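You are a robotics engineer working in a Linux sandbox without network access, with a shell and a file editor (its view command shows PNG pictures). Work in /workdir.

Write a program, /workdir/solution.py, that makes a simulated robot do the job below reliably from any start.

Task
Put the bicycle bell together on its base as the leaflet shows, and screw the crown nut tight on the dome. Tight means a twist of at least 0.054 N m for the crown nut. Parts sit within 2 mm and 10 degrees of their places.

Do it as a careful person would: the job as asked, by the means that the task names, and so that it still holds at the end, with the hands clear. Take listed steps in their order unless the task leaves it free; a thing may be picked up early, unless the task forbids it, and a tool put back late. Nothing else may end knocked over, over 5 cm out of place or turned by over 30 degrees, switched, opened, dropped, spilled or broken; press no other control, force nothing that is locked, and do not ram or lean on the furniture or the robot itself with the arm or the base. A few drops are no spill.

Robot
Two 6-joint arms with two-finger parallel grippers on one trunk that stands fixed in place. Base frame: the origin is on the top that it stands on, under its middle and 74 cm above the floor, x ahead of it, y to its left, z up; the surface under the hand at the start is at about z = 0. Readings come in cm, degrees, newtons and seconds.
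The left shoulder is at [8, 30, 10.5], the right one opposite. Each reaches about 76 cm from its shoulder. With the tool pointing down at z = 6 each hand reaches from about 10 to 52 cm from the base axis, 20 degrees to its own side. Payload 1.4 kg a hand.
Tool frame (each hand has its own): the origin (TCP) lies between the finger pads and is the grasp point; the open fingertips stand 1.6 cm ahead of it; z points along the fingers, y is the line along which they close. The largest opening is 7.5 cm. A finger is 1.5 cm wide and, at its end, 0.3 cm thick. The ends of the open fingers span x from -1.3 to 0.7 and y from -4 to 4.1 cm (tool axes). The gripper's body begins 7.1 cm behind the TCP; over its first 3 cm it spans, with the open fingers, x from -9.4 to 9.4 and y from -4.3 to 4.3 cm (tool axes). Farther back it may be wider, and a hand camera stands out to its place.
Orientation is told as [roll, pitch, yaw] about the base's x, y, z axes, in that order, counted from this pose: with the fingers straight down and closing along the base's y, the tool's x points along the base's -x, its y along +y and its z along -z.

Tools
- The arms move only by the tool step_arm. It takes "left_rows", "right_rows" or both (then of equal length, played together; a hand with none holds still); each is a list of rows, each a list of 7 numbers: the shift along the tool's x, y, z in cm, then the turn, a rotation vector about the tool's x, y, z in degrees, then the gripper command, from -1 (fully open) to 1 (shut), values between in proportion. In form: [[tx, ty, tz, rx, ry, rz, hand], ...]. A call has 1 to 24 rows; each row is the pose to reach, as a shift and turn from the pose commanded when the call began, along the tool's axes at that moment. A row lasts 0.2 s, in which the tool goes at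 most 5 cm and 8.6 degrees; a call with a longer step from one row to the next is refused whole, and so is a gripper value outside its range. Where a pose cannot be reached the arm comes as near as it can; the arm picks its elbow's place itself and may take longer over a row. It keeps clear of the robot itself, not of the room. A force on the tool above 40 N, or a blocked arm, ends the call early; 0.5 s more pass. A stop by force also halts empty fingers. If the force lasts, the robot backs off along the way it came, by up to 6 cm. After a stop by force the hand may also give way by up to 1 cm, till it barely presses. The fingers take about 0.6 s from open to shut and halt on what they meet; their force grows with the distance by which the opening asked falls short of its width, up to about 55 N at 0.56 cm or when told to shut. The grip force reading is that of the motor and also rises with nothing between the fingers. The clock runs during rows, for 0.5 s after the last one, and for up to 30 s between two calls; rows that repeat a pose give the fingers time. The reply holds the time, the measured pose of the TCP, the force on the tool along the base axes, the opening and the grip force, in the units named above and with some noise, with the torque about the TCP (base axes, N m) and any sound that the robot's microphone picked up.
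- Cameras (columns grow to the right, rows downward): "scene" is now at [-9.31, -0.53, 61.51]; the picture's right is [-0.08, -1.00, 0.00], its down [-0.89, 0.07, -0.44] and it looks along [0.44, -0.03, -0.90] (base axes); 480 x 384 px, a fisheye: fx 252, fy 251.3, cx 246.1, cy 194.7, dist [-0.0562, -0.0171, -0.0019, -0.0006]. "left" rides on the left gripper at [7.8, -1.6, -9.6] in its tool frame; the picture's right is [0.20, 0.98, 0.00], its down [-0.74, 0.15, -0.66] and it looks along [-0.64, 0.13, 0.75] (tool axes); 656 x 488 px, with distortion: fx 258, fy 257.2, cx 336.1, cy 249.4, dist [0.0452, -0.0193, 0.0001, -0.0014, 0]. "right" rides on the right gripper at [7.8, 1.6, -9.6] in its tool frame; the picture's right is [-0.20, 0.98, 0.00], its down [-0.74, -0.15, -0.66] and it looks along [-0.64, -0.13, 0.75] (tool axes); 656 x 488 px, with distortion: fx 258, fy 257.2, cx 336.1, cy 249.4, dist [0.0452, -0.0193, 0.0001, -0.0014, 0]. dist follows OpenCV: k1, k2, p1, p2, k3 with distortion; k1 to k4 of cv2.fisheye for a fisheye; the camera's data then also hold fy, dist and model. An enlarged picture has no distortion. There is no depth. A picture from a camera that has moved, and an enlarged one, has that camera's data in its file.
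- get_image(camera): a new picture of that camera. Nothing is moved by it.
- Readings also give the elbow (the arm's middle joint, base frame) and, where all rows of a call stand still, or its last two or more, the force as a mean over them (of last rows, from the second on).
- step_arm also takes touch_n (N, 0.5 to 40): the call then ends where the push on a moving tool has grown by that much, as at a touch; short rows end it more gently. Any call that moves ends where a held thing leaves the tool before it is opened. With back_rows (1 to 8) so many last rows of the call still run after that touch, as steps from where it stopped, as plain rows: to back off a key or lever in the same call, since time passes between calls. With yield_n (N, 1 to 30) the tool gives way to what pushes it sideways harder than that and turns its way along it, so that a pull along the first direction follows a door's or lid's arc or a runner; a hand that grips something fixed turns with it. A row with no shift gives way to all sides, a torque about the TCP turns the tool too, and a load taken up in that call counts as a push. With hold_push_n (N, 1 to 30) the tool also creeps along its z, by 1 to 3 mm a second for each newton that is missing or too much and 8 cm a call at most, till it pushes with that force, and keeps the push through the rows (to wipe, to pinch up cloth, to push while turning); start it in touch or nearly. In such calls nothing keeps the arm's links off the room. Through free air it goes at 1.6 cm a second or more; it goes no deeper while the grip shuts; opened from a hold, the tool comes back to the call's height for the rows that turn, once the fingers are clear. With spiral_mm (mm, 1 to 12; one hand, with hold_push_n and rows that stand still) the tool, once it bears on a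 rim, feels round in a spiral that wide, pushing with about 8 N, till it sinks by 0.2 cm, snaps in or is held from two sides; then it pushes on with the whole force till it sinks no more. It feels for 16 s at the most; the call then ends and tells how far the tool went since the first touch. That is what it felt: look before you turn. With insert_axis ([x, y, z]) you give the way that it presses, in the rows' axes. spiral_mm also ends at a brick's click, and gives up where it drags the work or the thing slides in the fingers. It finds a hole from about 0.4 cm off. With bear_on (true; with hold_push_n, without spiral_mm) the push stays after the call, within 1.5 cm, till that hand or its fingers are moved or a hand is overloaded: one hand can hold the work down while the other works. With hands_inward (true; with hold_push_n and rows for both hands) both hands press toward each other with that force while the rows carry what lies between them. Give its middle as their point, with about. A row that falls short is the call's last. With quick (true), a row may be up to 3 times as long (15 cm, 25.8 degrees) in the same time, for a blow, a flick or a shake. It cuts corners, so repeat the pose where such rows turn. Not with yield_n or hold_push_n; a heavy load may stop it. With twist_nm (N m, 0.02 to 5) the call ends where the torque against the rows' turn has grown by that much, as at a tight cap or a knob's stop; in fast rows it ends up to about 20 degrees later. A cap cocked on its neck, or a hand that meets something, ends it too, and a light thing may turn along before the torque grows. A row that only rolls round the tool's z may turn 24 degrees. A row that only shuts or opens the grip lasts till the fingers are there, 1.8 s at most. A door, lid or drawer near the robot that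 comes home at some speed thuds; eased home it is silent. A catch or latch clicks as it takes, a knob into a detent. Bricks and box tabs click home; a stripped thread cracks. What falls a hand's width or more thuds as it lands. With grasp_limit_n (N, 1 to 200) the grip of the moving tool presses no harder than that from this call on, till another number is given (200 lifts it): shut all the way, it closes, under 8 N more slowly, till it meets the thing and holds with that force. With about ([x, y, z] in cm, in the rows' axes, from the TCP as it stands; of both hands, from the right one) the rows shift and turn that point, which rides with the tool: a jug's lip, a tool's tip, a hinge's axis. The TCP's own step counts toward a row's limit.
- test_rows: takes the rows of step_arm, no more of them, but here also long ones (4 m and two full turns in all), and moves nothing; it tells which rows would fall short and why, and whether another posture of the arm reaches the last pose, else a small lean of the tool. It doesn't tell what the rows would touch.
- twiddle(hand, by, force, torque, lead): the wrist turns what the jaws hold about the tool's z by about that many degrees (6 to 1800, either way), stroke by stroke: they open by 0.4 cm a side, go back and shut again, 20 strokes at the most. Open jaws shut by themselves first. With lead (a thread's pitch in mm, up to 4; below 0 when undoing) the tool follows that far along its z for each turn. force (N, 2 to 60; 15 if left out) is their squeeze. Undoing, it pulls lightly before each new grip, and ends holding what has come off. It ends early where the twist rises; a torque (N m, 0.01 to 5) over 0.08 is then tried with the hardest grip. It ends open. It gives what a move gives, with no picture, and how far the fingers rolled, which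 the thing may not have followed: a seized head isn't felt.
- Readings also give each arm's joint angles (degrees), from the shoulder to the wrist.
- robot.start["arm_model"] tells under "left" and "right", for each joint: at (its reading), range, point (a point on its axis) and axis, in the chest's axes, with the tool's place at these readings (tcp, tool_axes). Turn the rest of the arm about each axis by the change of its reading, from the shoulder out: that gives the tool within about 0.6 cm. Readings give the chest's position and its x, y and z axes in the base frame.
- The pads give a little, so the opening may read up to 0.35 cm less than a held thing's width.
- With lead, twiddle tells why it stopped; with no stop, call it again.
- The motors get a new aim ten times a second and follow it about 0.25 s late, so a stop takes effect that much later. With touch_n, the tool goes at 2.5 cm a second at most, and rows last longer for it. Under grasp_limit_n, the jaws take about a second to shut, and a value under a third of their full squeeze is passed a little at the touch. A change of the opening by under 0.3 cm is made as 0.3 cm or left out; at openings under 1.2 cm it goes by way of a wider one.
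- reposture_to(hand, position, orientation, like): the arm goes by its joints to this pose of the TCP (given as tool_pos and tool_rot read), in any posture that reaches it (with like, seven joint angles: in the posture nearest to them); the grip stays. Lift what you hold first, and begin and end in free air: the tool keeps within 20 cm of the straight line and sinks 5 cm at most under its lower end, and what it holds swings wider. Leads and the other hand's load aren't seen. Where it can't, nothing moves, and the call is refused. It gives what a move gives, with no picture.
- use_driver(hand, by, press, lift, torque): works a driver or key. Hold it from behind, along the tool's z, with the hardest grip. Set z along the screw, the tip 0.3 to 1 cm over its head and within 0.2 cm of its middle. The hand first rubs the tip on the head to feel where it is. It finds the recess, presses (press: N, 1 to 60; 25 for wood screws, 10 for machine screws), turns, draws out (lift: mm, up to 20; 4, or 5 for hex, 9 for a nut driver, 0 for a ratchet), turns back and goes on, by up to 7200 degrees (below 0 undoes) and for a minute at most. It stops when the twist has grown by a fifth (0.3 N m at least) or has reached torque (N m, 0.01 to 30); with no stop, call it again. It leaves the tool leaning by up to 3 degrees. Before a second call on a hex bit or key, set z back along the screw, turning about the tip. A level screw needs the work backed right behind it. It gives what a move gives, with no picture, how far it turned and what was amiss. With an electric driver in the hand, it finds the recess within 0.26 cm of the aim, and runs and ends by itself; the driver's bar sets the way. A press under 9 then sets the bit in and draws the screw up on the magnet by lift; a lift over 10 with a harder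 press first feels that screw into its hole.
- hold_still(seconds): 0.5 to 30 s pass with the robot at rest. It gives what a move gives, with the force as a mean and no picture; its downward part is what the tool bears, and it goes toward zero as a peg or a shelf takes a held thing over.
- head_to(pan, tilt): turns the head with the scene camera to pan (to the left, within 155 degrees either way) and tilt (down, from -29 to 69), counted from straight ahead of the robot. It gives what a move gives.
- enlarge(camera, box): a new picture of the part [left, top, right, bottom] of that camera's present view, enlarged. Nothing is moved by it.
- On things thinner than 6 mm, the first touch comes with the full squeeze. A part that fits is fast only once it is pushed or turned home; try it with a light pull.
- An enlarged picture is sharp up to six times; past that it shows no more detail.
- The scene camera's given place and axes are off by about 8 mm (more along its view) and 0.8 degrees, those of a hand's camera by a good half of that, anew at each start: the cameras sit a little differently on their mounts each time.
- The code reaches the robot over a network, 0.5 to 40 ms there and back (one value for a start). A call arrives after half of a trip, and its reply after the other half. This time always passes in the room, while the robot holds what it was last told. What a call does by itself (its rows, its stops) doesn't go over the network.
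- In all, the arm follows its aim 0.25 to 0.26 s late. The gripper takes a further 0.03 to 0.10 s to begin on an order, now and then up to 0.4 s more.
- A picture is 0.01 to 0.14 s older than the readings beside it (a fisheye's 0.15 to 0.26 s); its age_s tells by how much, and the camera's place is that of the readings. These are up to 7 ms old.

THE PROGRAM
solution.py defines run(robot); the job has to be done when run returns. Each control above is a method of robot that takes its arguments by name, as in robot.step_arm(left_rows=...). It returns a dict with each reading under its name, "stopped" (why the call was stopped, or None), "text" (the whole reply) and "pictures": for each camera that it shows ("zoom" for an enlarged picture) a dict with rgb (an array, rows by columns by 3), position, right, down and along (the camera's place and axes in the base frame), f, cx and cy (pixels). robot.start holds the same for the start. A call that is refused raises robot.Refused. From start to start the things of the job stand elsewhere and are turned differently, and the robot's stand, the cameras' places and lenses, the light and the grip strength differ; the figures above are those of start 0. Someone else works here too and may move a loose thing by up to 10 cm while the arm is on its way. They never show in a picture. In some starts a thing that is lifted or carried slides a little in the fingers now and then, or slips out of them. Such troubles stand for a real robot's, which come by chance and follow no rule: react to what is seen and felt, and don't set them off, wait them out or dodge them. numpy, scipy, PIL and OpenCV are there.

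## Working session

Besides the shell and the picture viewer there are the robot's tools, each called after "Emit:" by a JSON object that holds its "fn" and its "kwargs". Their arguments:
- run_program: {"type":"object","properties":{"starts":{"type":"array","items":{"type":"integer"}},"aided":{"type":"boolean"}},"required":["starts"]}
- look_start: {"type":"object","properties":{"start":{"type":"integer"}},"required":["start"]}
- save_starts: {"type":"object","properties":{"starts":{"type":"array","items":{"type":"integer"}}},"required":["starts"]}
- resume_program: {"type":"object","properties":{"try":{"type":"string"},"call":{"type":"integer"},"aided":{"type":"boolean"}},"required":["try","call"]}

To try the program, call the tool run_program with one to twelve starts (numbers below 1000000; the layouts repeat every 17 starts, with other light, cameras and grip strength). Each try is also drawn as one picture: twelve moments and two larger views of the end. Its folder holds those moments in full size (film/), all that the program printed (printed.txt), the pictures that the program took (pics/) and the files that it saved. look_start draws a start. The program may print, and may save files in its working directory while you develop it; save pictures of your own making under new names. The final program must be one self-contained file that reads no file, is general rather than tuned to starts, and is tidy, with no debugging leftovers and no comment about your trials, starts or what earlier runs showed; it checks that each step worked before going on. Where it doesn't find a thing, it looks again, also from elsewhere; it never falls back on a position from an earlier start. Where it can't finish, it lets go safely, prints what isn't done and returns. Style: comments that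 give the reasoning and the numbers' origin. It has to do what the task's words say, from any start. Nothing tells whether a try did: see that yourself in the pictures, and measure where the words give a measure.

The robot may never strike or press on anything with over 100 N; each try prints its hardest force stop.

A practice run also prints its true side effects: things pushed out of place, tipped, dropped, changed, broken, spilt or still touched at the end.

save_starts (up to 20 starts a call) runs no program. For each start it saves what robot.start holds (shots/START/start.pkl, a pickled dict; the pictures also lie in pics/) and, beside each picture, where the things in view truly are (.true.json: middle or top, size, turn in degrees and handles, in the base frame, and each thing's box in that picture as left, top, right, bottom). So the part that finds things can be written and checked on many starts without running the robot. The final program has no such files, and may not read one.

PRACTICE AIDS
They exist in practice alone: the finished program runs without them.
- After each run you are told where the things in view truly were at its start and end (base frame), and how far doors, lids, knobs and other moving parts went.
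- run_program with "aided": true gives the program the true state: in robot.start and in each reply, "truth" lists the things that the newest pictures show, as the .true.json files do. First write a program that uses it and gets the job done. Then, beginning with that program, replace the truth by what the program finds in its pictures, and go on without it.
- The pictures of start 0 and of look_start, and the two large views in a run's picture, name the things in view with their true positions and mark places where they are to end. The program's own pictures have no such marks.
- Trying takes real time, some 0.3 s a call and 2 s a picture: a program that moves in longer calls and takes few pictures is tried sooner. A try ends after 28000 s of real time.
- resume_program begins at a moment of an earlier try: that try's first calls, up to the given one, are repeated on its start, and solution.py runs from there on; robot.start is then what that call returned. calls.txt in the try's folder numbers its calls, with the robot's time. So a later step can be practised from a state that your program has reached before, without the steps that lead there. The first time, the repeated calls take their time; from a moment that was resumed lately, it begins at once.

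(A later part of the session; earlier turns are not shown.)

```bash
cd /workdir; ls; wc -l src/*; cat dev/build.sh; cat src/35_find.py
```

```text
__pycache__
dev
fk
fk_0.txt
fk_10.txt
fk_11.txt
fk_13.txt
fk_14.txt
fk_16.txt
fk_4.txt
fk_8.txt
mont.py
pics
runs
shots
solution.py
src
start0
v.png
   230 src/10_geom.py
   130 src/20_shapes.py
    97 src/25_parts.py
   298 src/30_vision.py
   183 src/35_find.py
   283 src/40_arm.py
   140 src/50_room.py
   235 src/55_plan.py
   563 src/58_place.py
   540 src/60_job.py
  2699 total
#!/bin/bash
# dev/build.sh extra... : solution.py = src + extras
cd /workdir; cat src/*.py > solution.py; for f in "$@"; do echo >> solution.py; cat dev/$f.py >> solution.py; done; python3 -m py_compile solution.py && wc -l solution.py


# ----------------------------------------------------------------------------------------------
# Finding a part in a picture: colour says where to look, edges say what lies there and how.
# ----------------------------------------------------------------------------------------------

FOUND = 0.45  # in close-ups, a part that is there scores 0.65 and more, and other things below 0.3


def colour_cast(picture, board):
    """What light and camera add to the colours, judged by the board's."""
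    grid = np.array(list(product(np.linspace(-1, 1, 21), repeat=2))) * BOARD_HALF
    pixels = picture.pixels(apply(board, at_height(grid, BOARD_TOP)))
    tones = np.log(picture.read(pixels) + 8.0)
    casts = tones[:, ::2] - tones[:, 1:2] - WOOD
    casts = casts[picture.inside(pixels) & (norm(casts, axis=1) < 0.17)]
    return np.median(casts, 0) if len(casts) > 20 else np.zeros(2)


def tinted(picture, colour, girth):
    """The picture shrunk until `girth` cm make 8 pixels, as 1 where it has that colour; and how far it was shrunk."""
    middle = picture.ground(np.array([picture.width, picture.height]) / 2, 1.0)
    shrink = max(1.0, girth * picture.f[0] / apply(inv(picture.camera), middle)[2] / 8)
    tones = np.log(cv2.resize(picture.rgb, None, fx=1 / shrink, fy=1 / shrink, interpolation=cv2.INTER_AREA) + 8.0)
    # A median follows the step between table and board, and passes over what is as small as the thing sought.
    light = tones.mean(2) - cv2.medianBlur(np.uint8(40 * tones.mean(2)), 19) / 40
    tints = np.dstack([tones[..., ::2] - tones[..., 1:2] - picture.cast, light])
    return ((tints > colour[0]) & (tints < colour[1])).all(2).astype(np.float32), shrink


def silhouette(picture, solid):
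    corners = apply(inv(picture.camera), solid.triangles)
    facing = (np.cross(corners[:, 1], corners[:, 2]) * corners[:, 0]).sum(1) < 0
    corners = picture.project(corners[facing & (corners[..., 2].min(1) > 1)])
    corners = corners[(corners.max(1) > 0).all(1) & (corners.min(1) < (picture.width, picture.height)).all(1)]
    mask = np.zeros(picture.rgb.shape[:2], np.float32)
    for triangle in corners.astype(np.int32):
        cv2.fillConvexPoly(mask, triangle, 1)
    return cv2.dilate(mask, np.ones((7, 7), np.uint8))


def patches(picture, colour, girth, screens=None):
    """Where patches of that colour and about that many cm across stand out: (clearness, pixel), the clearest first."""
    mask, shrink = tinted(picture, colour, girth)
    if screens is not None:
        mask *= 1 - cv2.resize(silhouette(picture, screens), mask.shape[::-1], interpolation=cv2.INTER_AREA)
    near, far = (cv2.GaussianBlur(mask, (0, 0), blur, borderType=cv2.BORDER_REPLICATE) for blur in (2.5, 6.0))
    score = near - 1.3 * far
    rows, columns = np.nonzero((score >= maximum_filter(score, 9)) & (score > 0.04))
    # A patch that goes on further than any part does is likely a line, such as the shadow of an edge.
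    around = np.zeros((29, 29), np.uint8)
    score -= 0.4 * cv2.dilate(near, cv2.circle(around, (14, 14), 14, 1))
    return sorted(zip(score[rows, columns], (np.c_[columns, rows] + 0.5) * shrink), key=lambda patch: -patch[0])


def judge(picture, part, fit, screens):
    """Scores a fit by the edges that it explains, less those it doesn't, and by the part's colour.

    A part that is there scores 0.6 to 1.5. Parts mostly lie upright, which settles close calls.
    """
    dots = apply(fit.T, part.dots[::3])
    pixels = picture.pixels(dots)
    pixels = pixels[picture.inside(pixels) & in_sight(picture.camera, dots, screens)]
    mask, shrink = tinted(picture, part.colour, part.girth)
    colour = picture.read((pixels + 0.5) / shrink - 0.5, mask).mean() if len(pixels) else 0.0
    # Asked for that many points, visible_edges gives one every 2 pixels.
    length = 2 * len(visible_edges(picture, part.solid, fit.T, screens, 10000)[0])
    length *= apply(inv(picture.camera), dots[0])[2] / picture.f[0] / part.size
    # Edges shorter than twice the part's size, as of a part that is mostly hidden, are borne out by chance too often.
    evidence = np.sqrt(length) * min(1.0, length / 2)
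    fit.score = (fit.support - (0.35 if tilt_of(fit.T) < 30 else 0.4)) * evidence * min(1.0, 0.1 + 2.5 * colour)
    return fit


def identify(picture, part, point, radius, screens):
    """How the part may lie, if it rests within `radius` of a point on the floor. The likeliest fit comes first."""
    fits = []
    for rest in part.rests:
        fits += search([picture], part.solid, shifted(part.lying(rest), point), flat(radius), (0.6, 0.6, 0.6, 5, 5, 10),
                       screens, tries=2 if fits else 4, rough=True)
    return sorted((judge(picture, part, fit, screens) for fit in fits), key=lambda fit: -fit.score)


def tumbled(picture, part, point, radius, screens):
    """The same for a part that may be turned any way at all, as after a fall: its patch of colour says which to try."""
    mask, shrink = tinted(picture, part.colour, 0.7 * part.girth)
    eye, height, spots = picture.camera[:3, 3], point[2] + part.size / 4, np.argwhere(mask)[:, ::-1]
    spots = picture.ground((spots + 0.5) * shrink, height)
    middles = (picture.ground(pixel, height) for _, pixel in patches(picture, part.colour, part.girth, screens))
    middle = next((middle for middle in middles if norm((middle - point)[:2]) < radius + part.size / 2), None)
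    if middle is None:
        return []
    for _ in range(3):
        middle = np.r_[spots[norm(spots - middle, axis=1) < 0.7 * part.size], [middle]].mean(0)
    spins = pose(middle, turn_between(UP, eye - middle)) @ np.array([level(0, 0, 0, yaw) for yaw in range(0, 360, 10)])
    poses, overlaps = [], []
    for side in part.sides:
        T = pose(turn=turn_between(side, UP))
        shadow = thinned(apply(T, part.dots) * (1, 1, 0), part.girth / 10)
        poses += list(spins @ shifted(T, -np.r_[shadow.mean(0)[:2], apply(T, part.middle)[2]]))
        pixels = picture.pixels((shadow - shadow.mean(0)) @ spins[:, :3, :3].swapaxes(1, 2) + middle)
        overlaps += list((picture.read((pixels + 0.5) / shrink - 0.5, mask) - 0.35).sum(1))
    ranked, fits, doubt = np.array(poses)[np.argsort(overlaps)[::-1]], [], (0.6, 0.6, 0.6, 10, 10, 10)
    # Shadows add to a dark part's patch, so poses that overlap it less well have their chance, too.
    for guesses in (ranked[:12], ranked[12:50], ranked[50:200]):
        for fit in search([picture], part.solid, guesses, flat(0.25 * part.size), doubt, screens, rough=True):
            depths = [shifted(fit.T, unit(eye - middle) * nearer) for nearer in (0, 0.8, -0.8, 1.6, -1.6)]
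            fits.append(search([picture], part.solid, depths, flat(0.5), doubt, screens, tries=2)[0])
    return sorted((judge(picture, part, fit, screens) for fit in fits), key=lambda fit: -fit.score)


def lean_of(part, T):
    """The turn, in the room's axes, that would lay the part on the nearest of its resting faces."""
    ups = np.concatenate([part.spins[:, :3, :3] @ rest for rest in part.rests]) @ T[:3, :3].T
    return turn_between(ups[ups[:, 2].argmax()], UP)


def ribs_show(picture, T):
    """From 0.2 to 1, how plainly the spring's turns show. A shadow along an edge has its shape and colour, but no ribs."""
    facing = bearing(apply(inv(T), picture.camera[:3, 3])[1:] - (0, COIL_RADIUS))
    lines = [[(x * COIL_PITCH, *across) for x in np.arange(-4, 4, 1 / 6)]
             for across in circle(COIL_RADIUS, (0, COIL_RADIUS), 3, (facing - 30, facing + 30))]
    power = np.abs(np.fft.rfft(picture.read(picture.pixels(apply(T, lines))).mean(-1))) ** 2
    note("ribs", power[:, 7:10].sum() / (power[:, 3:].sum() + 1e-6))
    # Eight turns were sampled. Mere grain has up to 1/4 of its power near their frequency; ribs have over 1/2.
    return np.clip(4 * power[:, 7:10].sum() / (power[:, 3:].sum() + 1e-6) - 1, 0.2, 1)


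def holes_show(picture, part, T, screens):
    """From 0.4 to 1.6, how well the holes are where pose T has them. Little else tells gear and nut from upside down."""
    fit = refine([picture], part.solid.markings(), T, (0.01,) * 6, screens, reaches=(3,))
    return 0.4 + 1.2 * fit.support if fit.count else 1.0


def polish(picture, part, fit, screens, room):
    """Finds out, in a close-up, whether the part lies flat or leans on something, such as the board's edge."""
    middle, eye = apply(fit.T, part.middle), picture.camera[:3, 3]
    flat_down = swung(fit.T, middle, lean_of(part, fit.T))
    depths = [shifted(flat_down, unit(eye - middle) * nearer) for nearer in (0, 0.7, -0.7)]
    best = search([picture], part.solid, depths, flat(0.5), (0.6, 0.6, 0.6, 0.1, 0.1, 8), screens, tries=3)[0]
    leanings = room.leanings(part, room.grounded(part, flat_down, eye))
    if best.support < 0.7 or len(leanings) > 1:
        turns = np.concatenate([circle(8 * k, n=6 * k) for k in (1, 2, 3, 4)])
        guesses = [swung(T, apply(T, part.middle), (*turn, yaw))
                   for T, turn, yaw in product(depths[:2], turns, (0,) if part.round else (-7, 0, 7))]

        def merit(fit):
            # Three more degrees of freedom gain about 0.03 by chance. A lean that nothing known explains counts less.
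            odd = norm(leanings + lean_of(part, fit.T), axis=1).min()
            return fit.merit - min(0.03 + 0.004 * odd, 0.1) * (fit is not best)
        leaning = search([picture], part.solid, guesses, flat(0.7), (0.6, 0.6, 0.6, 10, 10, 10), screens, tries=15)
        best = max([best, fit, *leaning], key=merit)
    judge(picture, part, best, screens)
    best.score *= ribs_show(picture, best.T) if part.colour is BLACK else holes_show(picture, part, best.T, screens)
    return best


def mark_rim(picture, board):
    """Notes where the board's rim runs in the picture. It would bear out any straight edge, so those along it don't count."""
    picture.rim, rim = None, np.zeros_like(picture.rgb)
    T = refine([picture], RIM, board, (0.2, 0.2, 0.05, 0.1, 0.1, 0.3), reaches=(20, 8)).T
    _, _, points, across = visible_edges(picture, RIM, T, count=10000)
    for pixel, normal in zip(picture.pixels(apply(T, points)).round().astype(int), across):
        cv2.circle(rim, pixel.tolist(), 5, normal.tolist(), -1)
    picture.rim = rim


def scrutinise(picture, part, point, radius, screens, room):
    """The likeliest fit of the part in a close-up, within `radius` of a point on the floor."""
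    mark_rim(picture, room.board)
    fits = identify(picture, part, point, radius, screens)
    fits = [polish(picture, part, fit, screens, room) for fit in fits[:4] if fit.score > fits[0].score - 0.5]
    if max(fit.score for fit in fits) < 0.7:
        fits += [polish(picture, part, fit, screens, room) for fit in tumbled(picture, part, point, radius, screens)[:2]
                 if fit.score > 0.2]
    best = max(fits, key=lambda fit: fit.score)
    if part.round and not part.two_faced and best.score > 0.2:
        # Upside down it has nearly the same outline.
        over = polish(picture, part, Fit(turned(best.T, part.middle, (180, 0, 0))), screens, room)
        other, best = sorted((best, over), key=lambda fit: fit.score)
        if tilt_of(best.T) > 45 and other.score > 0.8 * best.score:
            best.score = min(best.score, FOUND + 0.05)  # which asks for a look from another side
    return best
```

```bash
cd /workdir; cat /tmp/t5.py; cat dev/rv.py; cat dev/rt.py; cat dev/ed.py; cat dev/x3.py
```

```text
exec(open('/workdir/dev/rt.py').read())
def outlines(picture,part,screens):
    middle=picture.ground(np.array([picture.width,picture.height])/2,0.5)
    fits=search([picture],part.solid,shifted(part.lying(part.rests[0]),middle-0.5*UP),flat(13),(0.6,0.6,0.6,5,5,10),None,tries=3,rough=True)
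    return [judge(picture,part,f,screens) for f in fits]
runs=[r for r in sorted(D) if r[5:8] in('032','033')]
for run in runs[int(sys.argv[1])::2]:
    tiles=use(run); screens=W.all_screens()+W.arm_screens(); s=run[5:]
    for p in [W.parts[k] for k in (1,4,7,8)]:
        tr=truths(run,p)
        if not len(tr): continue
        t0=time.time(); fits=sorted([f for t in tiles for f in outlines(t,p,screens)],key=lambda f:-f.score)
        good=[min(norm((apply(f.T,p.middle)-q)[:2]) for q in tr)<1.5 for f in fits]
        s+=f' | {p.name[-6:]} '+(f'rank {good.index(True)} {fits[good.index(True)].score:.2f}' if any(good) else 'none')+f' false {max([f.score for f,g in zip(fits,good) if not g]):.2f} {time.time()-t0:.0f}s'
    print(s,flush=True)
# replay of the head's survey on recorded runs
exec(open('/workdir/dev/env.py').read())
class Replay:
    Refused=KeyError
    def __init__(s,run):
        s.start=pickle.load(open('/workdir/shots/0/start.pkl','rb')); s.run=run
        s.z=[f for f in sorted(glob.glob(run+'/pics/0*_zoom.png')) if os.path.basename(f)[3]=='_']; s.k=0
    def head_to(s,**k): pass
    def get_image(s,camera): return {'pictures':{'scene':load(s.run+'/pics/002_scene')}}
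    def enlarge(s,camera,box):
        s.k+=1; return {'pictures':{'zoom':load(s.z[s.k-1])}}
def setup(run):
    W=Workplace(Replay(run)); W.head.turn(0,55); W.find_kit()
    def park(arm): arm.angles=arm.chain.inverse(hand_pose((24, 40 * arm.outward, 14)))[0]
    W.park=park
    return W
exec(open('/workdir/dev/rv.py').read())
import re
D={**pickle.load(open('/tmp/tiles0.pkl','rb')),**pickle.load(open('/tmp/tiles1.pkl','rb'))}
W=Workplace(Replay('runs/033_start254'))
for a in W.arms: a.angles=a.chain.inverse(hand_pose((24, 40 * a.outward, 14)))[0]
REL={}
for run,d in D.items():
    if not os.path.exists(run+'/log.txt'): continue
    txt=open(run+'/log.txt').read(); lay=int(run.split('start')[1])%17
    for p in W.parts:
        m=re.search('PLAN '+p.name+r' [^\[]*\[([^\]]*)\]',txt)
        if m: REL.setdefault((lay,p.name),[]).append(np.array(m[1].split(),float)-d['bell'][:3,3])
def truths(run,p):
    lay=int(run.split('start')[1])%17; b=D[run]['bell']
    if 'ring' in p.name and 'spring' not in p.name: return apply(b,[(-6.2,-8.5,-5.4),(-6.2,-13.5,-5.4)])
    if lay==16 and 'rotor' in p.name: return [b[:3,3]+(-16.1,-7.6,-7)]
    r=REL.get((lay,p.name))
    return [] if not r else [apply(level(*(np.median(r,0)+b[:3,3])),p.middle*(1,1,1))]
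def use(run):
    d=D[run]; W.places={}; W.set_bell(d['bell']); W.set_board(d['board']); W.leaflet=d['leaflet']; W.head.camera=d['head']
    return [Picture(dict(rgb=t[0],f=t[1][0],fy=t[1][1],cx=t[2][0],cy=t[2][1]),t[3],t[4]) for t in d['tiles']]
def sub(f,a,b,n=1):
    f='/workdir/src/'+f; s=open(f).read(); assert s.count(a)>=1,(f,a); assert n==0 or s.count(a)==n,(f,a,s.count(a)); open(f,'w').write(s.replace(a,b))
def between(f,a,b,new):
    """replace from the start of a up to (not including) b; b None: to the end"""
    f='/workdir/src/'+f; s=open(f).read(); assert s.count(a)==1,(f,a,s.count(a)); i=s.index(a); j=len(s) if b is None else s.index(b,i+1); open(f,'w').write(s[:i]+new+s[j:])
import pickle,time
np.set_printoptions(precision=2,suppress=True,linewidth=200)
LOGF=open('log.txt','w'); NN=[0]; SIGHTS=open('sights.pkl','wb'); TRAIL=[]
def log(*a): print(*a,file=LOGF,flush=True)
def bgr(pic,gamma=.7): return np.clip((pic.rgb/255)**gamma*255,0,255).astype(np.uint8)[:,:,::-1].copy()
def rpy_of(T): return Rotation.from_matrix(T[:3,:3]@FINGERS_DOWN).as_euler('xyz',degrees=True).round(0)
_read=Arm.read
def _read2(self,reply):
    _read(self,reply); TRAIL.append((self.side,self.angles.copy(),reply.get('time_s',0)))
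    if 'sound' in reply['text']: log('SOUND',[l for l in reply['text'].split('\n') if 'sound' in l])
Arm.read=_read2
def note(*w):
    if len(w)>2 and isinstance(w[2],Fit):
        f=w[2]; NN[0]+=1; log(f'#{NN[0]} t{TRAIL[-1][2]:.0f} c{time.process_time():.0f}',w[0],w[1],f'sup {f.support:.2f} n {f.count}',offset(w[3],f.T))
        if len(w)>7:
            a=w[7]; pickle.dump((a.side,a.angles,a.tool,f.T,w[3],f.covariance,f.support,TRAIL[:]),SIGHTS); SIGHTS.flush(); del TRAIL[:-1]
        if len(w)>4 and (w[0]!='base' or f.support<.6) and not (w[0]=='watch' and f.support>.7 and NN[0]%4):
            for k,pic in enumerate(w[4]):
                im=bgr(pic); P=visible_edges(pic,w[5],f.T,w[6],250)[2]
                for u in np.round(pic.pixels(apply(f.T,P))).astype(int): im[u[1],u[0]]=(0,255,0)
                cv2.imwrite(f'n{NN[0]:03d}_{k}.jpg',im,[1,90])
            pickle.dump(([(p.camera,p.f,p.centre,p.cast) for p in w[4]],w[1],f.T,w[3]),open(f'n{NN[0]:03d}.pkl','wb'))
    elif w[0]=='PLAN':
        h=w[2]; log('PLAN',w[1],h.arm.side,f'm{h.merit:.2f} sl{w[3]} pl{h.play:.2f} as{h.aside:.2f}',h.start[:3,3],f't{tilt_of(h.start):.0f}',rpy_of(h.start@inv(h.held)),'TURN' if h.goal is None else rpy_of(h.goal@inv(h.held)),apply(inv(h.held),(0.06,0,TIP)))
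    elif w[0]=='stopped': log('stopped',[l for l in w[1].split('\n') if not l.startswith(('left_','right_','chest','head'))])
    elif w[0]=='oracle':
        if 'fall short' in w[1]: log('oracle',w[1].replace('\n','; ')[:400])
    elif w[0]=='lag':
        if norm(w[1][:3])>.4 or norm(w[1][3:])>1.5: log(*w)
    elif w[0]=='ribs': pass
    else: log(*w)
def truth(robot,name): return ([t for t in robot.start['truth'] if t['name']==name]+[None])[0]
```

```bash
cd /workdir; cat src/50_room.py; cat src/58_place.py
```

```text
# ----------------------------------------------------------------------------------------------
# What stands in the way, and how far a hand keeps from it.
# ----------------------------------------------------------------------------------------------


def outside(*beyond):
    """The distance from a convex body, given how far a point lies beyond each of its faces."""
    beyond = np.stack(beyond)
    return np.sqrt((np.maximum(beyond, 0) ** 2).sum(0)) + np.minimum(beyond.max(0), 0)


def box_gap(points, low, high):
    return outside(*np.moveaxis(np.maximum(low - points, points - high), -1, 0))


def hand_gap(points, narrow, wide, slot=3.0):
    """The distance of points, in the tool's axes, from a hand whose fingers move between two openings.

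    Only what comes no deeper than `slot` between the fingers counts as clear of them.
    """
    x, y, z = np.moveaxis(points, -1, 0)
    back, inner, outer = (np.interp(z, FINGER[:, 0], FINGER[:, k]) for k in (1, 2, 3))
    # The fingers' ends are said to reach x = 0.7; the factors allow for the slant of the back and outer faces.
    finger = outside(z - TIP, FINGER[0, 0] - z, x - 0.7, 0.75 * (back - x), 0.95 * (np.abs(y) - wide / 2 - outer),
                     np.minimum(narrow / 2 + inner - np.abs(y), z - TIP + slot))
    return np.minimum(finger, np.minimum(*(box_gap(points, *box) for box in BODY.astype(points.dtype))))


def hand_corners(tools, wide):
    """The corners of the fingers and of the gripper's body, for each pose."""
    ends = np.array([(x, y * side, z) for z, back, _, y in FINGER[[1, -3, -2, -1]] for x in (back, FRONT) for side in (1, -1)])
    ends = ends + np.broadcast_to(wide, len(tools))[:, None, None] * np.sign(ends) * (0, 0.5, 0)
    body = np.broadcast_to([corner for box in BODY for corner in product(*box.T)], (len(tools), 16, 3))
    corners = np.concatenate([ends, body], 1)
    # What lies far from the fingertips is less closely known, and counts as 0.5 cm lower.
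    return corners @ tools[:, :3, :3].swapaxes(1, 2) + tools[:, None, :3, 3] - 0.5 * (corners[..., 2:] < -3) * UP


def in_axes_of(poses, points):
    return ((points - poses[:, None, :3, 3]) @ poses[:, :3, :3]).astype(np.float32)


def link_gaps(arm, angles, points):
    """How far the forearm and wrist keep from the points, for each set of joint angles."""
    joints = arm.chain.forward(angles)[1]
    spots = np.concatenate([joints[:, 2:5], (joints[:, 2:3] + joints[:, 3:4]) / 2], 1)
    return cKDTree(thinned(points, 1.5)).query(spots)[0].min(1) - ARM_RADIUS


class Room:
    """The things around the hands, each as a cloud of points."""

    def __init__(self):
        self.clouds = {"mast": MAST.dots(1.0)}
        self.board = self.bell = None

    def floor(self, points, inset=0.0):
        """The height of the board or the table under each point."""
        on_board = (np.abs(apply(inv(self.board), points)[..., :2]) < BOARD_HALF - inset).all(-1)
        return np.where(on_board, BOARD_TOP - TABLE_TOP, 0.0)

    def bearer(self, points, inset=0.0):
        """The same, with the board's pegs and the base's plinth."""
        heights, on_board = self.floor(points, inset), apply(inv(self.board), points)[..., :2]
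        for x, y, radius, top in PEGS:
            heights += top * (norm(on_board - (x, y), axis=-1) < radius - inset / 6)
        on_plinth = (np.abs(apply(inv(self.bell), points)[..., :2]) < PLINTH[:2] - inset).all(-1)
        return np.where(on_plinth, PLINTH[2] - TABLE_TOP, heights)

    def grounded(self, part, T, eye):
        """The pose, slid along the line of sight to the nearest place where something bears the part.

        One picture tells little about distance. Things count as 0.3 cm smaller than they are, so that a
        part which lies against them isn't taken to lie on them.
        """
        shifts = np.outer(np.arange(-2.0, 2.0, 0.04), unit(apply(T, part.middle) - eye))
        points = apply(T, part.dots[::2]) + shifts[:, None]
        free = (points[..., 2] - self.bearer(points, 0.3)).min(1)
        borne = shifts[(free >= 0) & (free < 0.04)]
        return shifted(T, borne[norm(borne, axis=1).argmin()]) if len(borne) else T

    def leanings(self, part, T):
        """The turns from pose T that let the part's centre sink the lowest, there or 0.6 cm to any side; and none."""
        centre = apply(T, part.dots.mean(0))
        turns = np.array([(*turn, 0) for lean in range(4, 37, 3) for turn in circle(lean)] + [(0, 0, 0)])
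        dots = (apply(T, thinned(part.dots, 0.25)) - centre) @ Rotation.from_rotvec(-turns, degrees=True).as_matrix()
        found = [turns[-1]]
        for shift in np.r_[[(0, 0)], circle(0.3, n=6), circle(0.6, n=6)]:
            heights = (self.bearer(dots + centre + np.r_[shift, 0]) - dots[..., 2]).max(1)
            if norm(turns[heights.argmin()] - found, axis=1).min() > 6:
                found.append(turns[heights.argmin()])
        return found

    def cloud(self, without=None):
        return np.concatenate([points for name, points in self.clouds.items() if name != without])

    def headroom(self, tools, wide):
        """How far the hand's lowest corner is above the floor, for each pose."""
        corners = hand_corners(tools, wide)
        return (corners[..., 2] - self.floor(corners)).min(1)

    def gaps(self, tools, narrow, wide, without=None):
        """For poses that lie close together, how far the fingers keep from all things; the body keeps 0.5 cm more."""
        tips = tools[:, :3, 3] + TIP * tools[:, :3, 2]
        points = self.cloud(without)
        points = points[points[:, 2] > tips[:, 2].min() - 1.0]
        far = norm(points - tips.mean(0), axis=1)
        points = np.concatenate([points[far < 4.5], thinned(points[far < 24], 0.8)])
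        narrow, wide = (np.broadcast_to(w, len(tools))[:, None].astype(np.float32) for w in (narrow, wide))
        gaps = []
        for k in range(0, len(tools), 50):
            seen = in_axes_of(tools[k:k + 50], points)
            gap = hand_gap(seen, narrow[k:k + 50], wide[k:k + 50]) - np.clip(-0.25 * (seen[..., 2] + 3), 0, 0.5)
            gaps.append(gap.min(1, initial=9.0))
        return np.concatenate(gaps)

    def clearance(self, arm, angles, load=None):
        """The least distance of hand, load and arm from all things, for each set of joint angles."""
        tools = arm.poses_at(angles)
        gaps = np.minimum(self.headroom(tools, arm.width), link_gaps(arm, angles, self.cloud()))
        points = thinned(self.cloud(load and load.part.name), 0.5)
        for k, tool in enumerate(tools):
            seen = apply(inv(tool), points[norm(points - tool[:3, 3], axis=1) < 23])
            gaps[k] = hand_gap(seen, arm.width, max(arm.width, arm.opening)).min(initial=gaps[k])
            if load:
                dots = load.part.dots
                gaps[k] = box_gap(apply(inv(load.held), seen), dots.min(0), dots.max(0)).min(initial=gaps[k])
        return gaps

    def path_gap(self, arm, corners, load=None):
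        """By how much straight lines in joint angles keep further from all things than the 1.2 cm they should."""
        angles = np.concatenate([np.linspace(a, b, int(np.abs(b - a).max() / 1.5) + 3)
                                 for a, b in zip(corners, corners[1:])])
        gaps = self.clearance(arm, angles, load)
        # Where the path begins or ends close to something, it only has to come no closer.
        way = np.r_[0, np.cumsum(norm(np.diff(arm.poses_at(angles)[:, :3, 3], axis=0), axis=1))]
        wanted = np.minimum(1.2, np.minimum(gaps[0] - 0.15 + 0.2 * way, gaps[-1] - 0.15 + 0.2 * (way[-1] - way)))
        return (gaps - wanted).min()


# ----------------------------------------------------------------------------------------------
# Keeping track of where things are.
# ----------------------------------------------------------------------------------------------

# Furniture may stand beside the table, so nothing is sought further to the side than the parked arms reach.
ELBOW_ROOM = 47.0


def note(*words): pass


class Head:
    """The scene camera; `camera` is the best guess of its pose."""

    def __init__(self, robot):
        self.robot, self.lens, self.camera, self.cast = robot, None, None, np.zeros(2)

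    def turn(self, pan, tilt):
        self.robot.head_to(pan=pan, tilt=tilt)
        self.lens = self.robot.get_image(camera="scene")["pictures"]["scene"]
        self.camera = camera_pose(self.lens)

    def look(self, point, span):
        return enlarged(self.robot, "scene", self.lens, self.camera, self.cast, point, span)

    def overview(self):
        place, along = self.camera[:3, 3], self.camera[:3, 2]
        return self.look(place - along * place[2] / along[2], 32)


class Workplace:
    """The table as the cameras show it, and the hands' ways over it. All poses count from the base as first seen."""

    def __init__(self, robot):
        self.robot, self.room, self.parts, self.head = robot, Room(), kit(), Head(robot)
        self.arms = [Arm(robot, side) for side in ("left", "right")]
        self.bell, self.leaflet = None, None
        self.places, self.fitted = {}, []  # each part's last known pose; the parts that are in
        self.looks = {part: [] for part in self.parts}  # the directions from which each part has been inspected
        self.falls = {}  # where a part was when it left the fingers, until it has been found again

    def other(self, arm):
        return self.arms[1 - self.arms.index(arm)]

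    def set_bell(self, T):
        for part in self.fitted:
            self.set_place(part, T @ inv(self.bell) @ self.places[part])
        self.bell = self.room.bell = T
        dots = BASE.dots(0.12)
        self.room.clouds["base"] = apply(T, np.r_[dots[dots[:, 2] > -0.3], thinned(dots, 0.4)])

    def set_board(self, T):
        self.room.board = level(*T[:2, 3], -TABLE_TOP, yaw_of(T))
        pegs = BOARD.dots(0.25)
        rim = np.concatenate([np.linspace(a, b, 200) for a, b in zip(CORNERS, np.roll(CORNERS, 1, 0))])
        self.room.clouds["board"] = apply(self.room.board, np.r_[pegs[pegs[:, 2] > BOARD_TOP + 0.1], at_height(rim, BOARD_TOP)])

    def set_place(self, part, T):
        self.places[part] = T
        self.room.clouds[part.name] = apply(T, part.dots)

    def claim(self, part, T):
        """Notes a part that has been seen from close by; another that was taken to be there is somewhere else."""
        for other in self.kin(part):
            if other in self.places and norm((self.places[other] - T)[:2, 3]) < 1.2:
                self.forget(other)
        self.set_place(part, T)

    def forget(self, part):
        self.places.pop(part, None)
        self.room.clouds.pop(part.name, None)

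    def in_cup(self, point):
        x, y, z = apply(inv(self.bell), point)
        return np.hypot(x, y) < 4.5 and z > -1.0

    def kin(self, part):
        """The parts still to go in that are of this one's colour, and so may be mistaken for it; itself among them."""
        return [other for other in self.parts if other.colour is part.colour and other not in self.fitted or other is part]

    def loose_screens(self, near, without, reach=8.0):
        """The fingers, and the parts near a place, but for those named."""
        solid = fingers(self.arms[0].width).at(self.arms[0].tool) + fingers(self.arms[1].width).at(self.arms[1].tool)
        for part, T in self.places.items():
            if part not in without and norm(T[:3, 3] - near) < reach:
                solid += part.solid.at(T)
        return solid

    def screens(self, near, *without):
        """What may hide a part at that place from a hand's camera."""
        solid = self.loose_screens(near, without) + BASE.at(self.bell)
        return solid if self.room.floor(near) else solid + SLAB.at(self.room.board)

    def all_screens(self, *without):
        solid = self.loose_screens(self.bell[:3, 3], without, np.inf) + BASE.at(self.bell)
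        return solid if self.leaflet is None else solid + LEAFLET.at(self.leaflet)

    def landmark(self, broad):
        """What the cameras go by, in the base's frame: the base and, if `broad`, also the board, the lever and the dome."""
        solid = BASE + BOARD.at(inv(self.bell) @ self.room.board) if broad else BASE
        for part in self.fitted:
            shape = part.solid.at(inv(self.bell) @ self.places[part])
            solid += shape if broad and part in (self.parts[0], self.parts[-2]) else shape.mute()
        return solid

    def arm_screens(self):
        return self.arms[0].solid() + self.arms[1].solid()

    # ---- moving about

    def travel(self, arm, goal, load=None):
        """Takes the first free way that the robot, which knows its own body best, has nothing against."""
        self.room.clouds["other arm"] = self.other(arm).solid().dots(1.5)
        try:
            ways = islice(free_ways(self.room, arm, goal, load), 5)
            way = next((way for way in ways if not arm.shortfall(arm.path(way))), None)
        finally:
            del self.room.clouds["other arm"]
        if way is None:
            raise NoWay(f"the {arm.side} hand has no free way")
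        arm.trail += [arm.angles, *way[:-1]]
        arm.swing(arm.path(way))

    def park(self, arm):
        """Draws the hand back to beside its shoulder, where it hides nothing from the head."""
        home = arm.chain.inverse(hand_pose((24, 40 * arm.outward, 14)))[0]
        while np.abs(arm.angles - home).max() > 3:
            try:
                self.travel(arm, home)
                break
            except NoWay:
                # The way by which it came was free, so it goes back a stretch of that.
                aims = arm.trail and arm.path([arm.trail.pop()])
                note("RETRACE", arm.side, len(aims))
                if not aims or arm.shortfall(aims):
                    raise
                arm.swing(aims)
        arm.trail.clear()

    def viewpoints(self, arm, targets, offsets, screens, shunned):
        """Postures from which the hand's camera sees the targets, as (merit, joint angles, direction of view).

        The targets' middle is at one of the offsets in the tool's axes; the shunned directions count less.
        """
        point = targets.mean(0)
        tools = np.array([hand_pose(point, yaw, pitch) @ pose(np.negative(spot))
                          for spot, pitch, yaw in product(offsets, (-8, -22, -36), range(-180, 180, 15))])
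        tools = tools[angle_between(point - (tools @ arm.mount)[:, :3, 3], -UP) < 78]
        angles = arm.angles_for(tools)
        tools, angles = (values[arm.leeway(angles) > 2.5] for values in (tools, angles))
        if not len(tools):
            return []
        gaps = self.room.clearance(arm, angles)
        gaps[np.abs(arm.chain.forward(angles)[1][..., 1]).max(1) > ELBOW_ROOM + 2] = 0
        found = []
        for camera, posture, gap in zip((tools @ arm.mount)[gaps > 1.5], angles[gaps > 1.5], gaps[gaps > 1.5]):
            ray = point - camera[:3, 3]
< truncated lines 300-445 >
...001, 0.001, 0.3), screens, reaches=(5, 3)).T)
        self.park(arm)

    def survey(self):
        for pan, tilt in ((0, 55), (20, 50), (-20, 50), (0, 45)):
            try:
                self.head.turn(pan, tilt)
                self.find_kit()
                break
            except Trouble as trouble:
                print(f"With the head at {pan}, {tilt}: {trouble}.")
        else:
            raise Trouble("the kit isn't to be seen")
        for arm in self.arms:
            self.park(arm)
        self.review()
        for arm in self.arms:
            # Dark fingers show badly against a shadow, but well against the board.
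            for T in (None, hand_pose(self.bell[:3, 3] * (1, 1, 0) + (-6, arm.outward * 12, 17))):
                if T is not None:
                    self.travel(arm, within_reach(arm, T))
                if self.find_fingers(arm):
                    break
            else:
                raise Trouble(f"the {arm.side} camera doesn't find its fingers")
            arm.opening = 7.5
            self.calibrate(arm)

    def check_base(self):
        """Follows the base if it has been moved."""
        picture, screens = self.head.look(self.bell[:3, 3] - 3 * UP, 10), self.loose_screens(self.bell[:3, 3], ())
        fit = search([picture], BASE, [self.bell], flat(1.0), (1, 1, 0.01, 0.01, 0.01, 3), screens, tries=1)[0]
        note("check base", "", fit, self.bell)
        try:
            T = fit.T if fit.support > 0.55 else self.find_base()[0]
        except Trouble:
            return  # A dome that has dropped onto the post hides it; the hands' cameras will tell.
        # The head tells the base's place to 0.3 cm and 0.3 degrees.
        if norm(T[:2, 3] - self.bell[:2, 3]) > 0.5 or abs(yaw_of(T) - yaw_of(self.bell)) > 0.9:
            self.set_bell(level(*T[:2, 3], -TABLE_TOP, yaw_of(T)))
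            for arm in self.arms:
                arm.doubt(0.5, 1.5)
                self.calibrate(arm)

    # ---- the parts

    def tiles(self, columns):
        """Pictures from the head, each of some 20 cm of the table within the hands' reach."""
        pictures = (self.head.look((x, self.bell[1, 3] + y, 0), 10) for x in (10, 26, 44) for y in columns)
        return [picture for picture in pictures if picture is not None]

    def candidates(self, part, pictures, screens, most=6):
        """Grounded fits of the part at the clearest patches of its colour; the likeliest comes first."""
        spots = [(clearness, picture, pixel) for picture in pictures
                 for clearness, pixel in patches(picture, part.colour, part.girth, screens) if picture.inside(pixel, 12)]
        points = [self.places[other][:3, 3] for other in self.kin(part) if other in self.places and other is not part]
        fits = []
        for clearness, picture, pixel in sorted(spots, key=lambda spot: -spot[0]):
            point = picture.ground(pixel, self.room.floor(picture.ground(pixel, 0.5)) + 0.5) - 0.5 * UP
            # The robot's own feet are no parts, and nothing can be taken from behind the leaflet.
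            taken = min(norm(point[:2]) - 5.7, *(norm((point - arm.chain.points[0])[:2]) - 6.5 for arm in self.arms))
            depth, aside, _ = apply(inv(self.leaflet), point)
            beyond = abs(point[1]) > ELBOW_ROOM or depth > (2 if abs(aside) < 21 else 12)
            if taken < 0 or beyond or any(norm((point - other)[:2]) < 1.2 for other in points):
                continue
            points.append(point)
            fit, eye = identify(picture, part, point, 0.3 * part.size + 0.3, screens)[0], picture.camera[:3, 3]
            # From 1 cm nearer, so that a part on a peg isn't taken to lie behind the peg.
            fit.T = self.room.grounded(part, shifted(fit.T, unit(eye - point)), eye)
            # From the head, edges tell little about the smallest parts; their patches have a clearness of 0.2 and more.
            fit.score = fit.score * np.clip(clearness / 0.2, 0, 1) ** 2 + 0.5 * clearness
            fit.pictures = [picture]
            fits.append(fit)
            if len(fits) == most:
                break
        return sorted(fits, key=lambda fit: -fit.score)

    def review(self):
        """With both hands drawn back, checks that things are where they were, and looks for those that aren't."""
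        for arm in self.arms:
            self.park(arm)
        self.check_base()
        tiles, arms = self.tiles((-21, 0, 21)), self.arm_screens()
        # The spring is the least plain, so it comes last, when the others are known.
        for part in sorted(self.parts, key=lambda part: part.colour is BLACK):
            if part in self.fitted:
                continue
            screens, least = self.all_screens(part) + arms, 0.3
            if part in self.places:
                T = self.places[part]
                if self.in_cup(T[:3, 3]) or in_sight(self.head.camera, apply(T, part.dots[::9]), screens).mean() < 0.6:
                    continue
                tile = min(tiles, key=lambda tile: norm(tile.pixels(T[:3, 3]) - (tile.width / 2, tile.height / 2)))
                fit = search([tile], part.solid, [T], flat(1.0), (0.6, 0.6, 0.3, 2, 2, 3), screens, tries=2)[0]
                least = max(least, judge(tile, part, fit, screens).score + 0.25)
                note("still", part.name, round(fit.score, 2))
                if fit.score > 0.45:
                    continue
            for fit in self.candidates(part, tiles, screens)[:1]:
                note("scan", f"{part.name} {fit.score:.2f}", fit, self.bell, fit.pictures, part.solid, screens)
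                if fit.score > least:
                    self.set_place(part, fit.T)

    def look_at(self, part, point, radius):
        """Brings the hand that sees the place best to look at it; gives that hand."""
        targets = point + at_height(np.r_[circle(radius, n=10), circle(radius / 2, n=6)], 0.3)
        screens, shunned = self.all_screens(*self.kin(part)) + SLAB.at(self.room.board), self.looks[part][-4:]
        offsets = [(1.5, 0, depth) for depth in (7, 11, 15) if depth > 1.5 * radius]
        options = [(*option, arm) for arm in self.arms for option in self.viewpoints(arm, targets, offsets, screens, shunned)]
        if options:
            self.park(self.other(max(options, key=lambda option: option[0])[3]))
        arm, ray = self.go_and_look(options)
        self.looks[part].append(ray)
        self.orient(arm)
        return arm

    def inspect(self, part, point, radius):
        """A close look for the part within `radius` of a point on the floor. Gives the likeliest fit."""
        try:
            arm = self.look_at(part, point, part.size / 2 + radius / 3)
        except NoWay:
            return Fit(self.bell)
        picture = arm.look(point + 0.5 * UP, 0.6 * part.size + radius)
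        screens, eye = self.screens(point, *self.kin(part)), picture.camera[:3, 3]
        fit = scrutinise(picture, part, point, radius, screens, self.room)
        note("inspect", f"{part.name} {fit.score:.2f} t{tilt_of(fit.T):.0f}", fit, level(*point), [picture], part.solid, screens)
        # A ring's edges fit the nut's knurling fairly well, so the other kind of part has its say.
        for rival in [other for other in self.kin(part) if other.size != part.size][-1:]:
            claim = scrutinise(picture, rival, point, radius, screens, self.room)
            note("rival", f"{rival.name} {claim.score:.2f} t{tilt_of(claim.T):.0f}", claim, level(*point))
            same = angle_between(apply(claim.T, rival.middle) - eye, apply(fit.T, part.middle) - eye) < 3.5
            if claim.score > max(fit.score, FOUND):
                self.claim(rival, self.room.grounded(rival, claim.T, eye))
                fit.score *= not same
        if fit.score < FOUND or not self.in_cup(apply(fit.T, part.middle)):
            fit.T = self.room.grounded(part, fit.T, eye)
            return fit
        # In the cup it may lie on anything, so the other hand's camera has to tell its height.
        self.stand_by(self.other(arm), apply(fit.T, part.dots[::9]), arm.tool, part)
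        both = self.watch(arm, part, fit.T, 1.0, 8.0)
        fit.T = both.T if both.support > 0.5 else fit.T
        return fit

    def leads(self, part):
        """Places where the part may be, with their radius: the likeliest first, then further and further afield."""
        def under(T):
            middle = apply(T, part.middle)
            return np.r_[middle[:2], apply(T, part.dots)[:, 2].min()], 1.5

        cup, fall = (apply(self.bell, 0.5 * UP), 2.8), self.falls.pop(part, None)
        # The cup comes first: a ring that has dropped onto its pin must not get its twin put on top of it.
        if fall is not None and self.in_cup(fall):
            yield cup
        if part in self.places:
            yield under(self.places[part])
            self.forget(part)
        if fall is not None and not self.in_cup(fall):
            yield np.r_[fall[:2], self.room.floor(fall)], 4.0
        # It may have been taken for another of its colour.
        yield from [under(self.places[other]) for other in self.kin(part) if other in self.places]
        for arm in self.arms:
            self.park(arm)
        screens = self.all_screens(part) + self.arm_screens()
        fits = self.candidates(part, self.tiles((-42, -21, 0, 21, 42)), screens, 10)
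        likely = sum(fit.score > 0.3 for fit in fits[:3])
        yield from (under(fit.T) for fit in fits[:likely])
        # The head doesn't see well into the cup, nor behind the base.
        yield from [cup] * 2
        yield from ((apply(self.bell, (7, y, BOARD_TOP)), 4.0) for y in (3, -3))
        yield from (under(fit.T) for fit in fits[likely:6] if fit.score > 0.15)
        yield from ((apply(self.bell, (x, 0, PLINTH[2])), 4.0) for x in (-2.5, 2.5))
        for x, y in product((4, -10, -22), (12, -12, 28, -28)):
            point = self.bell[:3, 3] * (1, 1, 0) + (x, y, 0)
            try:
                arm = self.look_at(part, point, 8.0)
            except NoWay:
                continue
            fits = self.candidates(part, [arm.look(point, 11)], self.all_screens(part))
            yield from (under(fit.T) for fit in fits[:2] if fit.score > 0.3)

    def revisit(self, part):
        """Brings both hands to look at a part where it was last seen, at the base. Gives the nearer hand and the fit."""
        T = self.places[part]
        arm = self.look_at(part, apply(T, part.middle), max(part.size / 2, 1.5))
        self.stand_by(self.other(arm), apply(T, part.dots[::9]), arm.tool, part)
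        return arm, self.watch(arm, part, T, 0.35, 8.0)

    def locate(self, part):
        # In the cup, other parts may hide too much of it for a search from scratch.
        if part in self.places and self.in_cup(self.places[part][:3, 3]):
            with suppress(NoWay):
                fit = self.revisit(part)[1]
                if fit.support > 0.68 and fit.count > 150:
                    self.claim(part, fit.T)
                    return fit.T
        for point, radius in self.leads(part):
            fit = self.inspect(part, point, radius)
            middle = apply(fit.T, part.middle)
            if 0.2 < fit.score < FOUND + 0.1 or fit.score > FOUND and radius > 3:
                # A faint or distant sighting is followed up from another side.
                again = self.inspect(part, np.r_[middle[:2], apply(fit.T, part.dots)[:, 2].min()], 1.5)
                fit = again if again.score > fit.score - 0.2 else fit
            if fit.score > FOUND:
                self.claim(part, fit.T)
                return fit.T
        raise Lost(f"the {part.name} isn't to be found")

    # ---- seeing a part at the base with both hands' cameras

    def stand_by(self, arm, targets, tool, part):
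        """Brings a hand to where its camera sees the targets from the side.

        The other hand works at about that pose, or up to 4 cm above it, and rolls as far as the part asks.
        """
        worker, roll = self.other(arm), 220.0 if part is self.parts[-1] else 50.0 if part.round else 20.0
        postures = np.array([within_reach(worker, shifted(tool, height * UP)) for height in (0, 4)]).repeat(7, 0)
        postures[:, -1] = np.clip(postures[:, -1] + roll * np.tile(np.linspace(-1, 1, 7), 2), *(0.95 * worker.chain.limits[-1]))
        taken = np.concatenate([worker.solid(posture).dots(2.0) for posture in (worker.angles, *postures)])
        taken = thinned(taken, 1.5)
        screens = self.screens(self.bell[:3, 3], part) + fingers(worker.width).at(tool)
        shunned = [targets.mean(0) - (tool @ worker.mount)[:3, 3]]

        def apart(posture):
            hand = hand_gap(apply(inv(arm.poses_at(posture)[0]), taken), 0.0, 7.5)
            return min(hand.min(), link_gaps(arm, posture, taken)[0])

        # At these places in the tool's axes the targets show between the open fingers, from 30 to 45 cm.
        offsets = [(-16, 0, 9), (-20, 0, 9), (-19, 0, 13), (-23, 0, 15), (-27, 0, 17), (-30, 0, 15)]
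        options = self.viewpoints(arm, targets, offsets, screens, shunned)
        gaps, least = [apart(posture) for _, posture, _ in options], 0.0
        # The arms' shapes are known to about 3 cm, so the robot is asked, too, whether they would meet.
        for _ in range(3):
            self.go_and_look([(merit + 0.15 * min(gap, 5), *rest, arm) for (merit, *rest), gap in zip(options, gaps) if gap > least])
            note("stand by", arm.side, apart(arm.angles), norm(targets.mean(0) - (arm.tool @ arm.mount)[:3, 3]))
            if "other arm" not in worker.shortfall(list(worker.chain.forward(postures)[0])):
                return
            least = apart(arm.angles) + 2.5
            if least > max(gaps):
                return

    def both_sights(self, arm, part, T):
        height = np.clip(apply(inv(self.bell) @ T, part.middle)[2], 0.5, 2.2)
        broad = part in self.parts[-2:]  # The dome hides the cup.
        return [self.sight(hand, height, 5.1 if broad else 3.6, broad=broad) for hand in (arm, self.other(arm))]

    def watch(self, arm, part, T, radius, lean=0.0, pictures=None):
        """Fits a part at the base that lies within `radius` and about `lean` degrees of pose T."""
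        self.set_place(part, T)
        pictures = pictures or self.both_sights(arm, part, T)
        screens = self.screens(T[:3, 3], part)
        turns = [np.zeros(3)] + [axis * angle for axis in np.r_[np.eye(3), -np.eye(3)]
                                 for angle in np.arange(lean, 0, -max(7.0, lean / 8))]
        guesses = [swung(T, apply(T, part.middle), turn @ arm.tool[:3, :3].T) for turn in turns]
        give = 2.0 + lean / 30
        fit = search(pictures, part.solid, guesses, np.eye(3) * radius, (0.2, 0.2, 0.2, give, give, give), screens,
                     tries=min(len(turns) + 2, 8))[0]
        fit.T, fit.pictures = part.like(fit.T, T), pictures
        note("watch", part.name, fit, T, pictures, part.solid, screens)
        return fit
```

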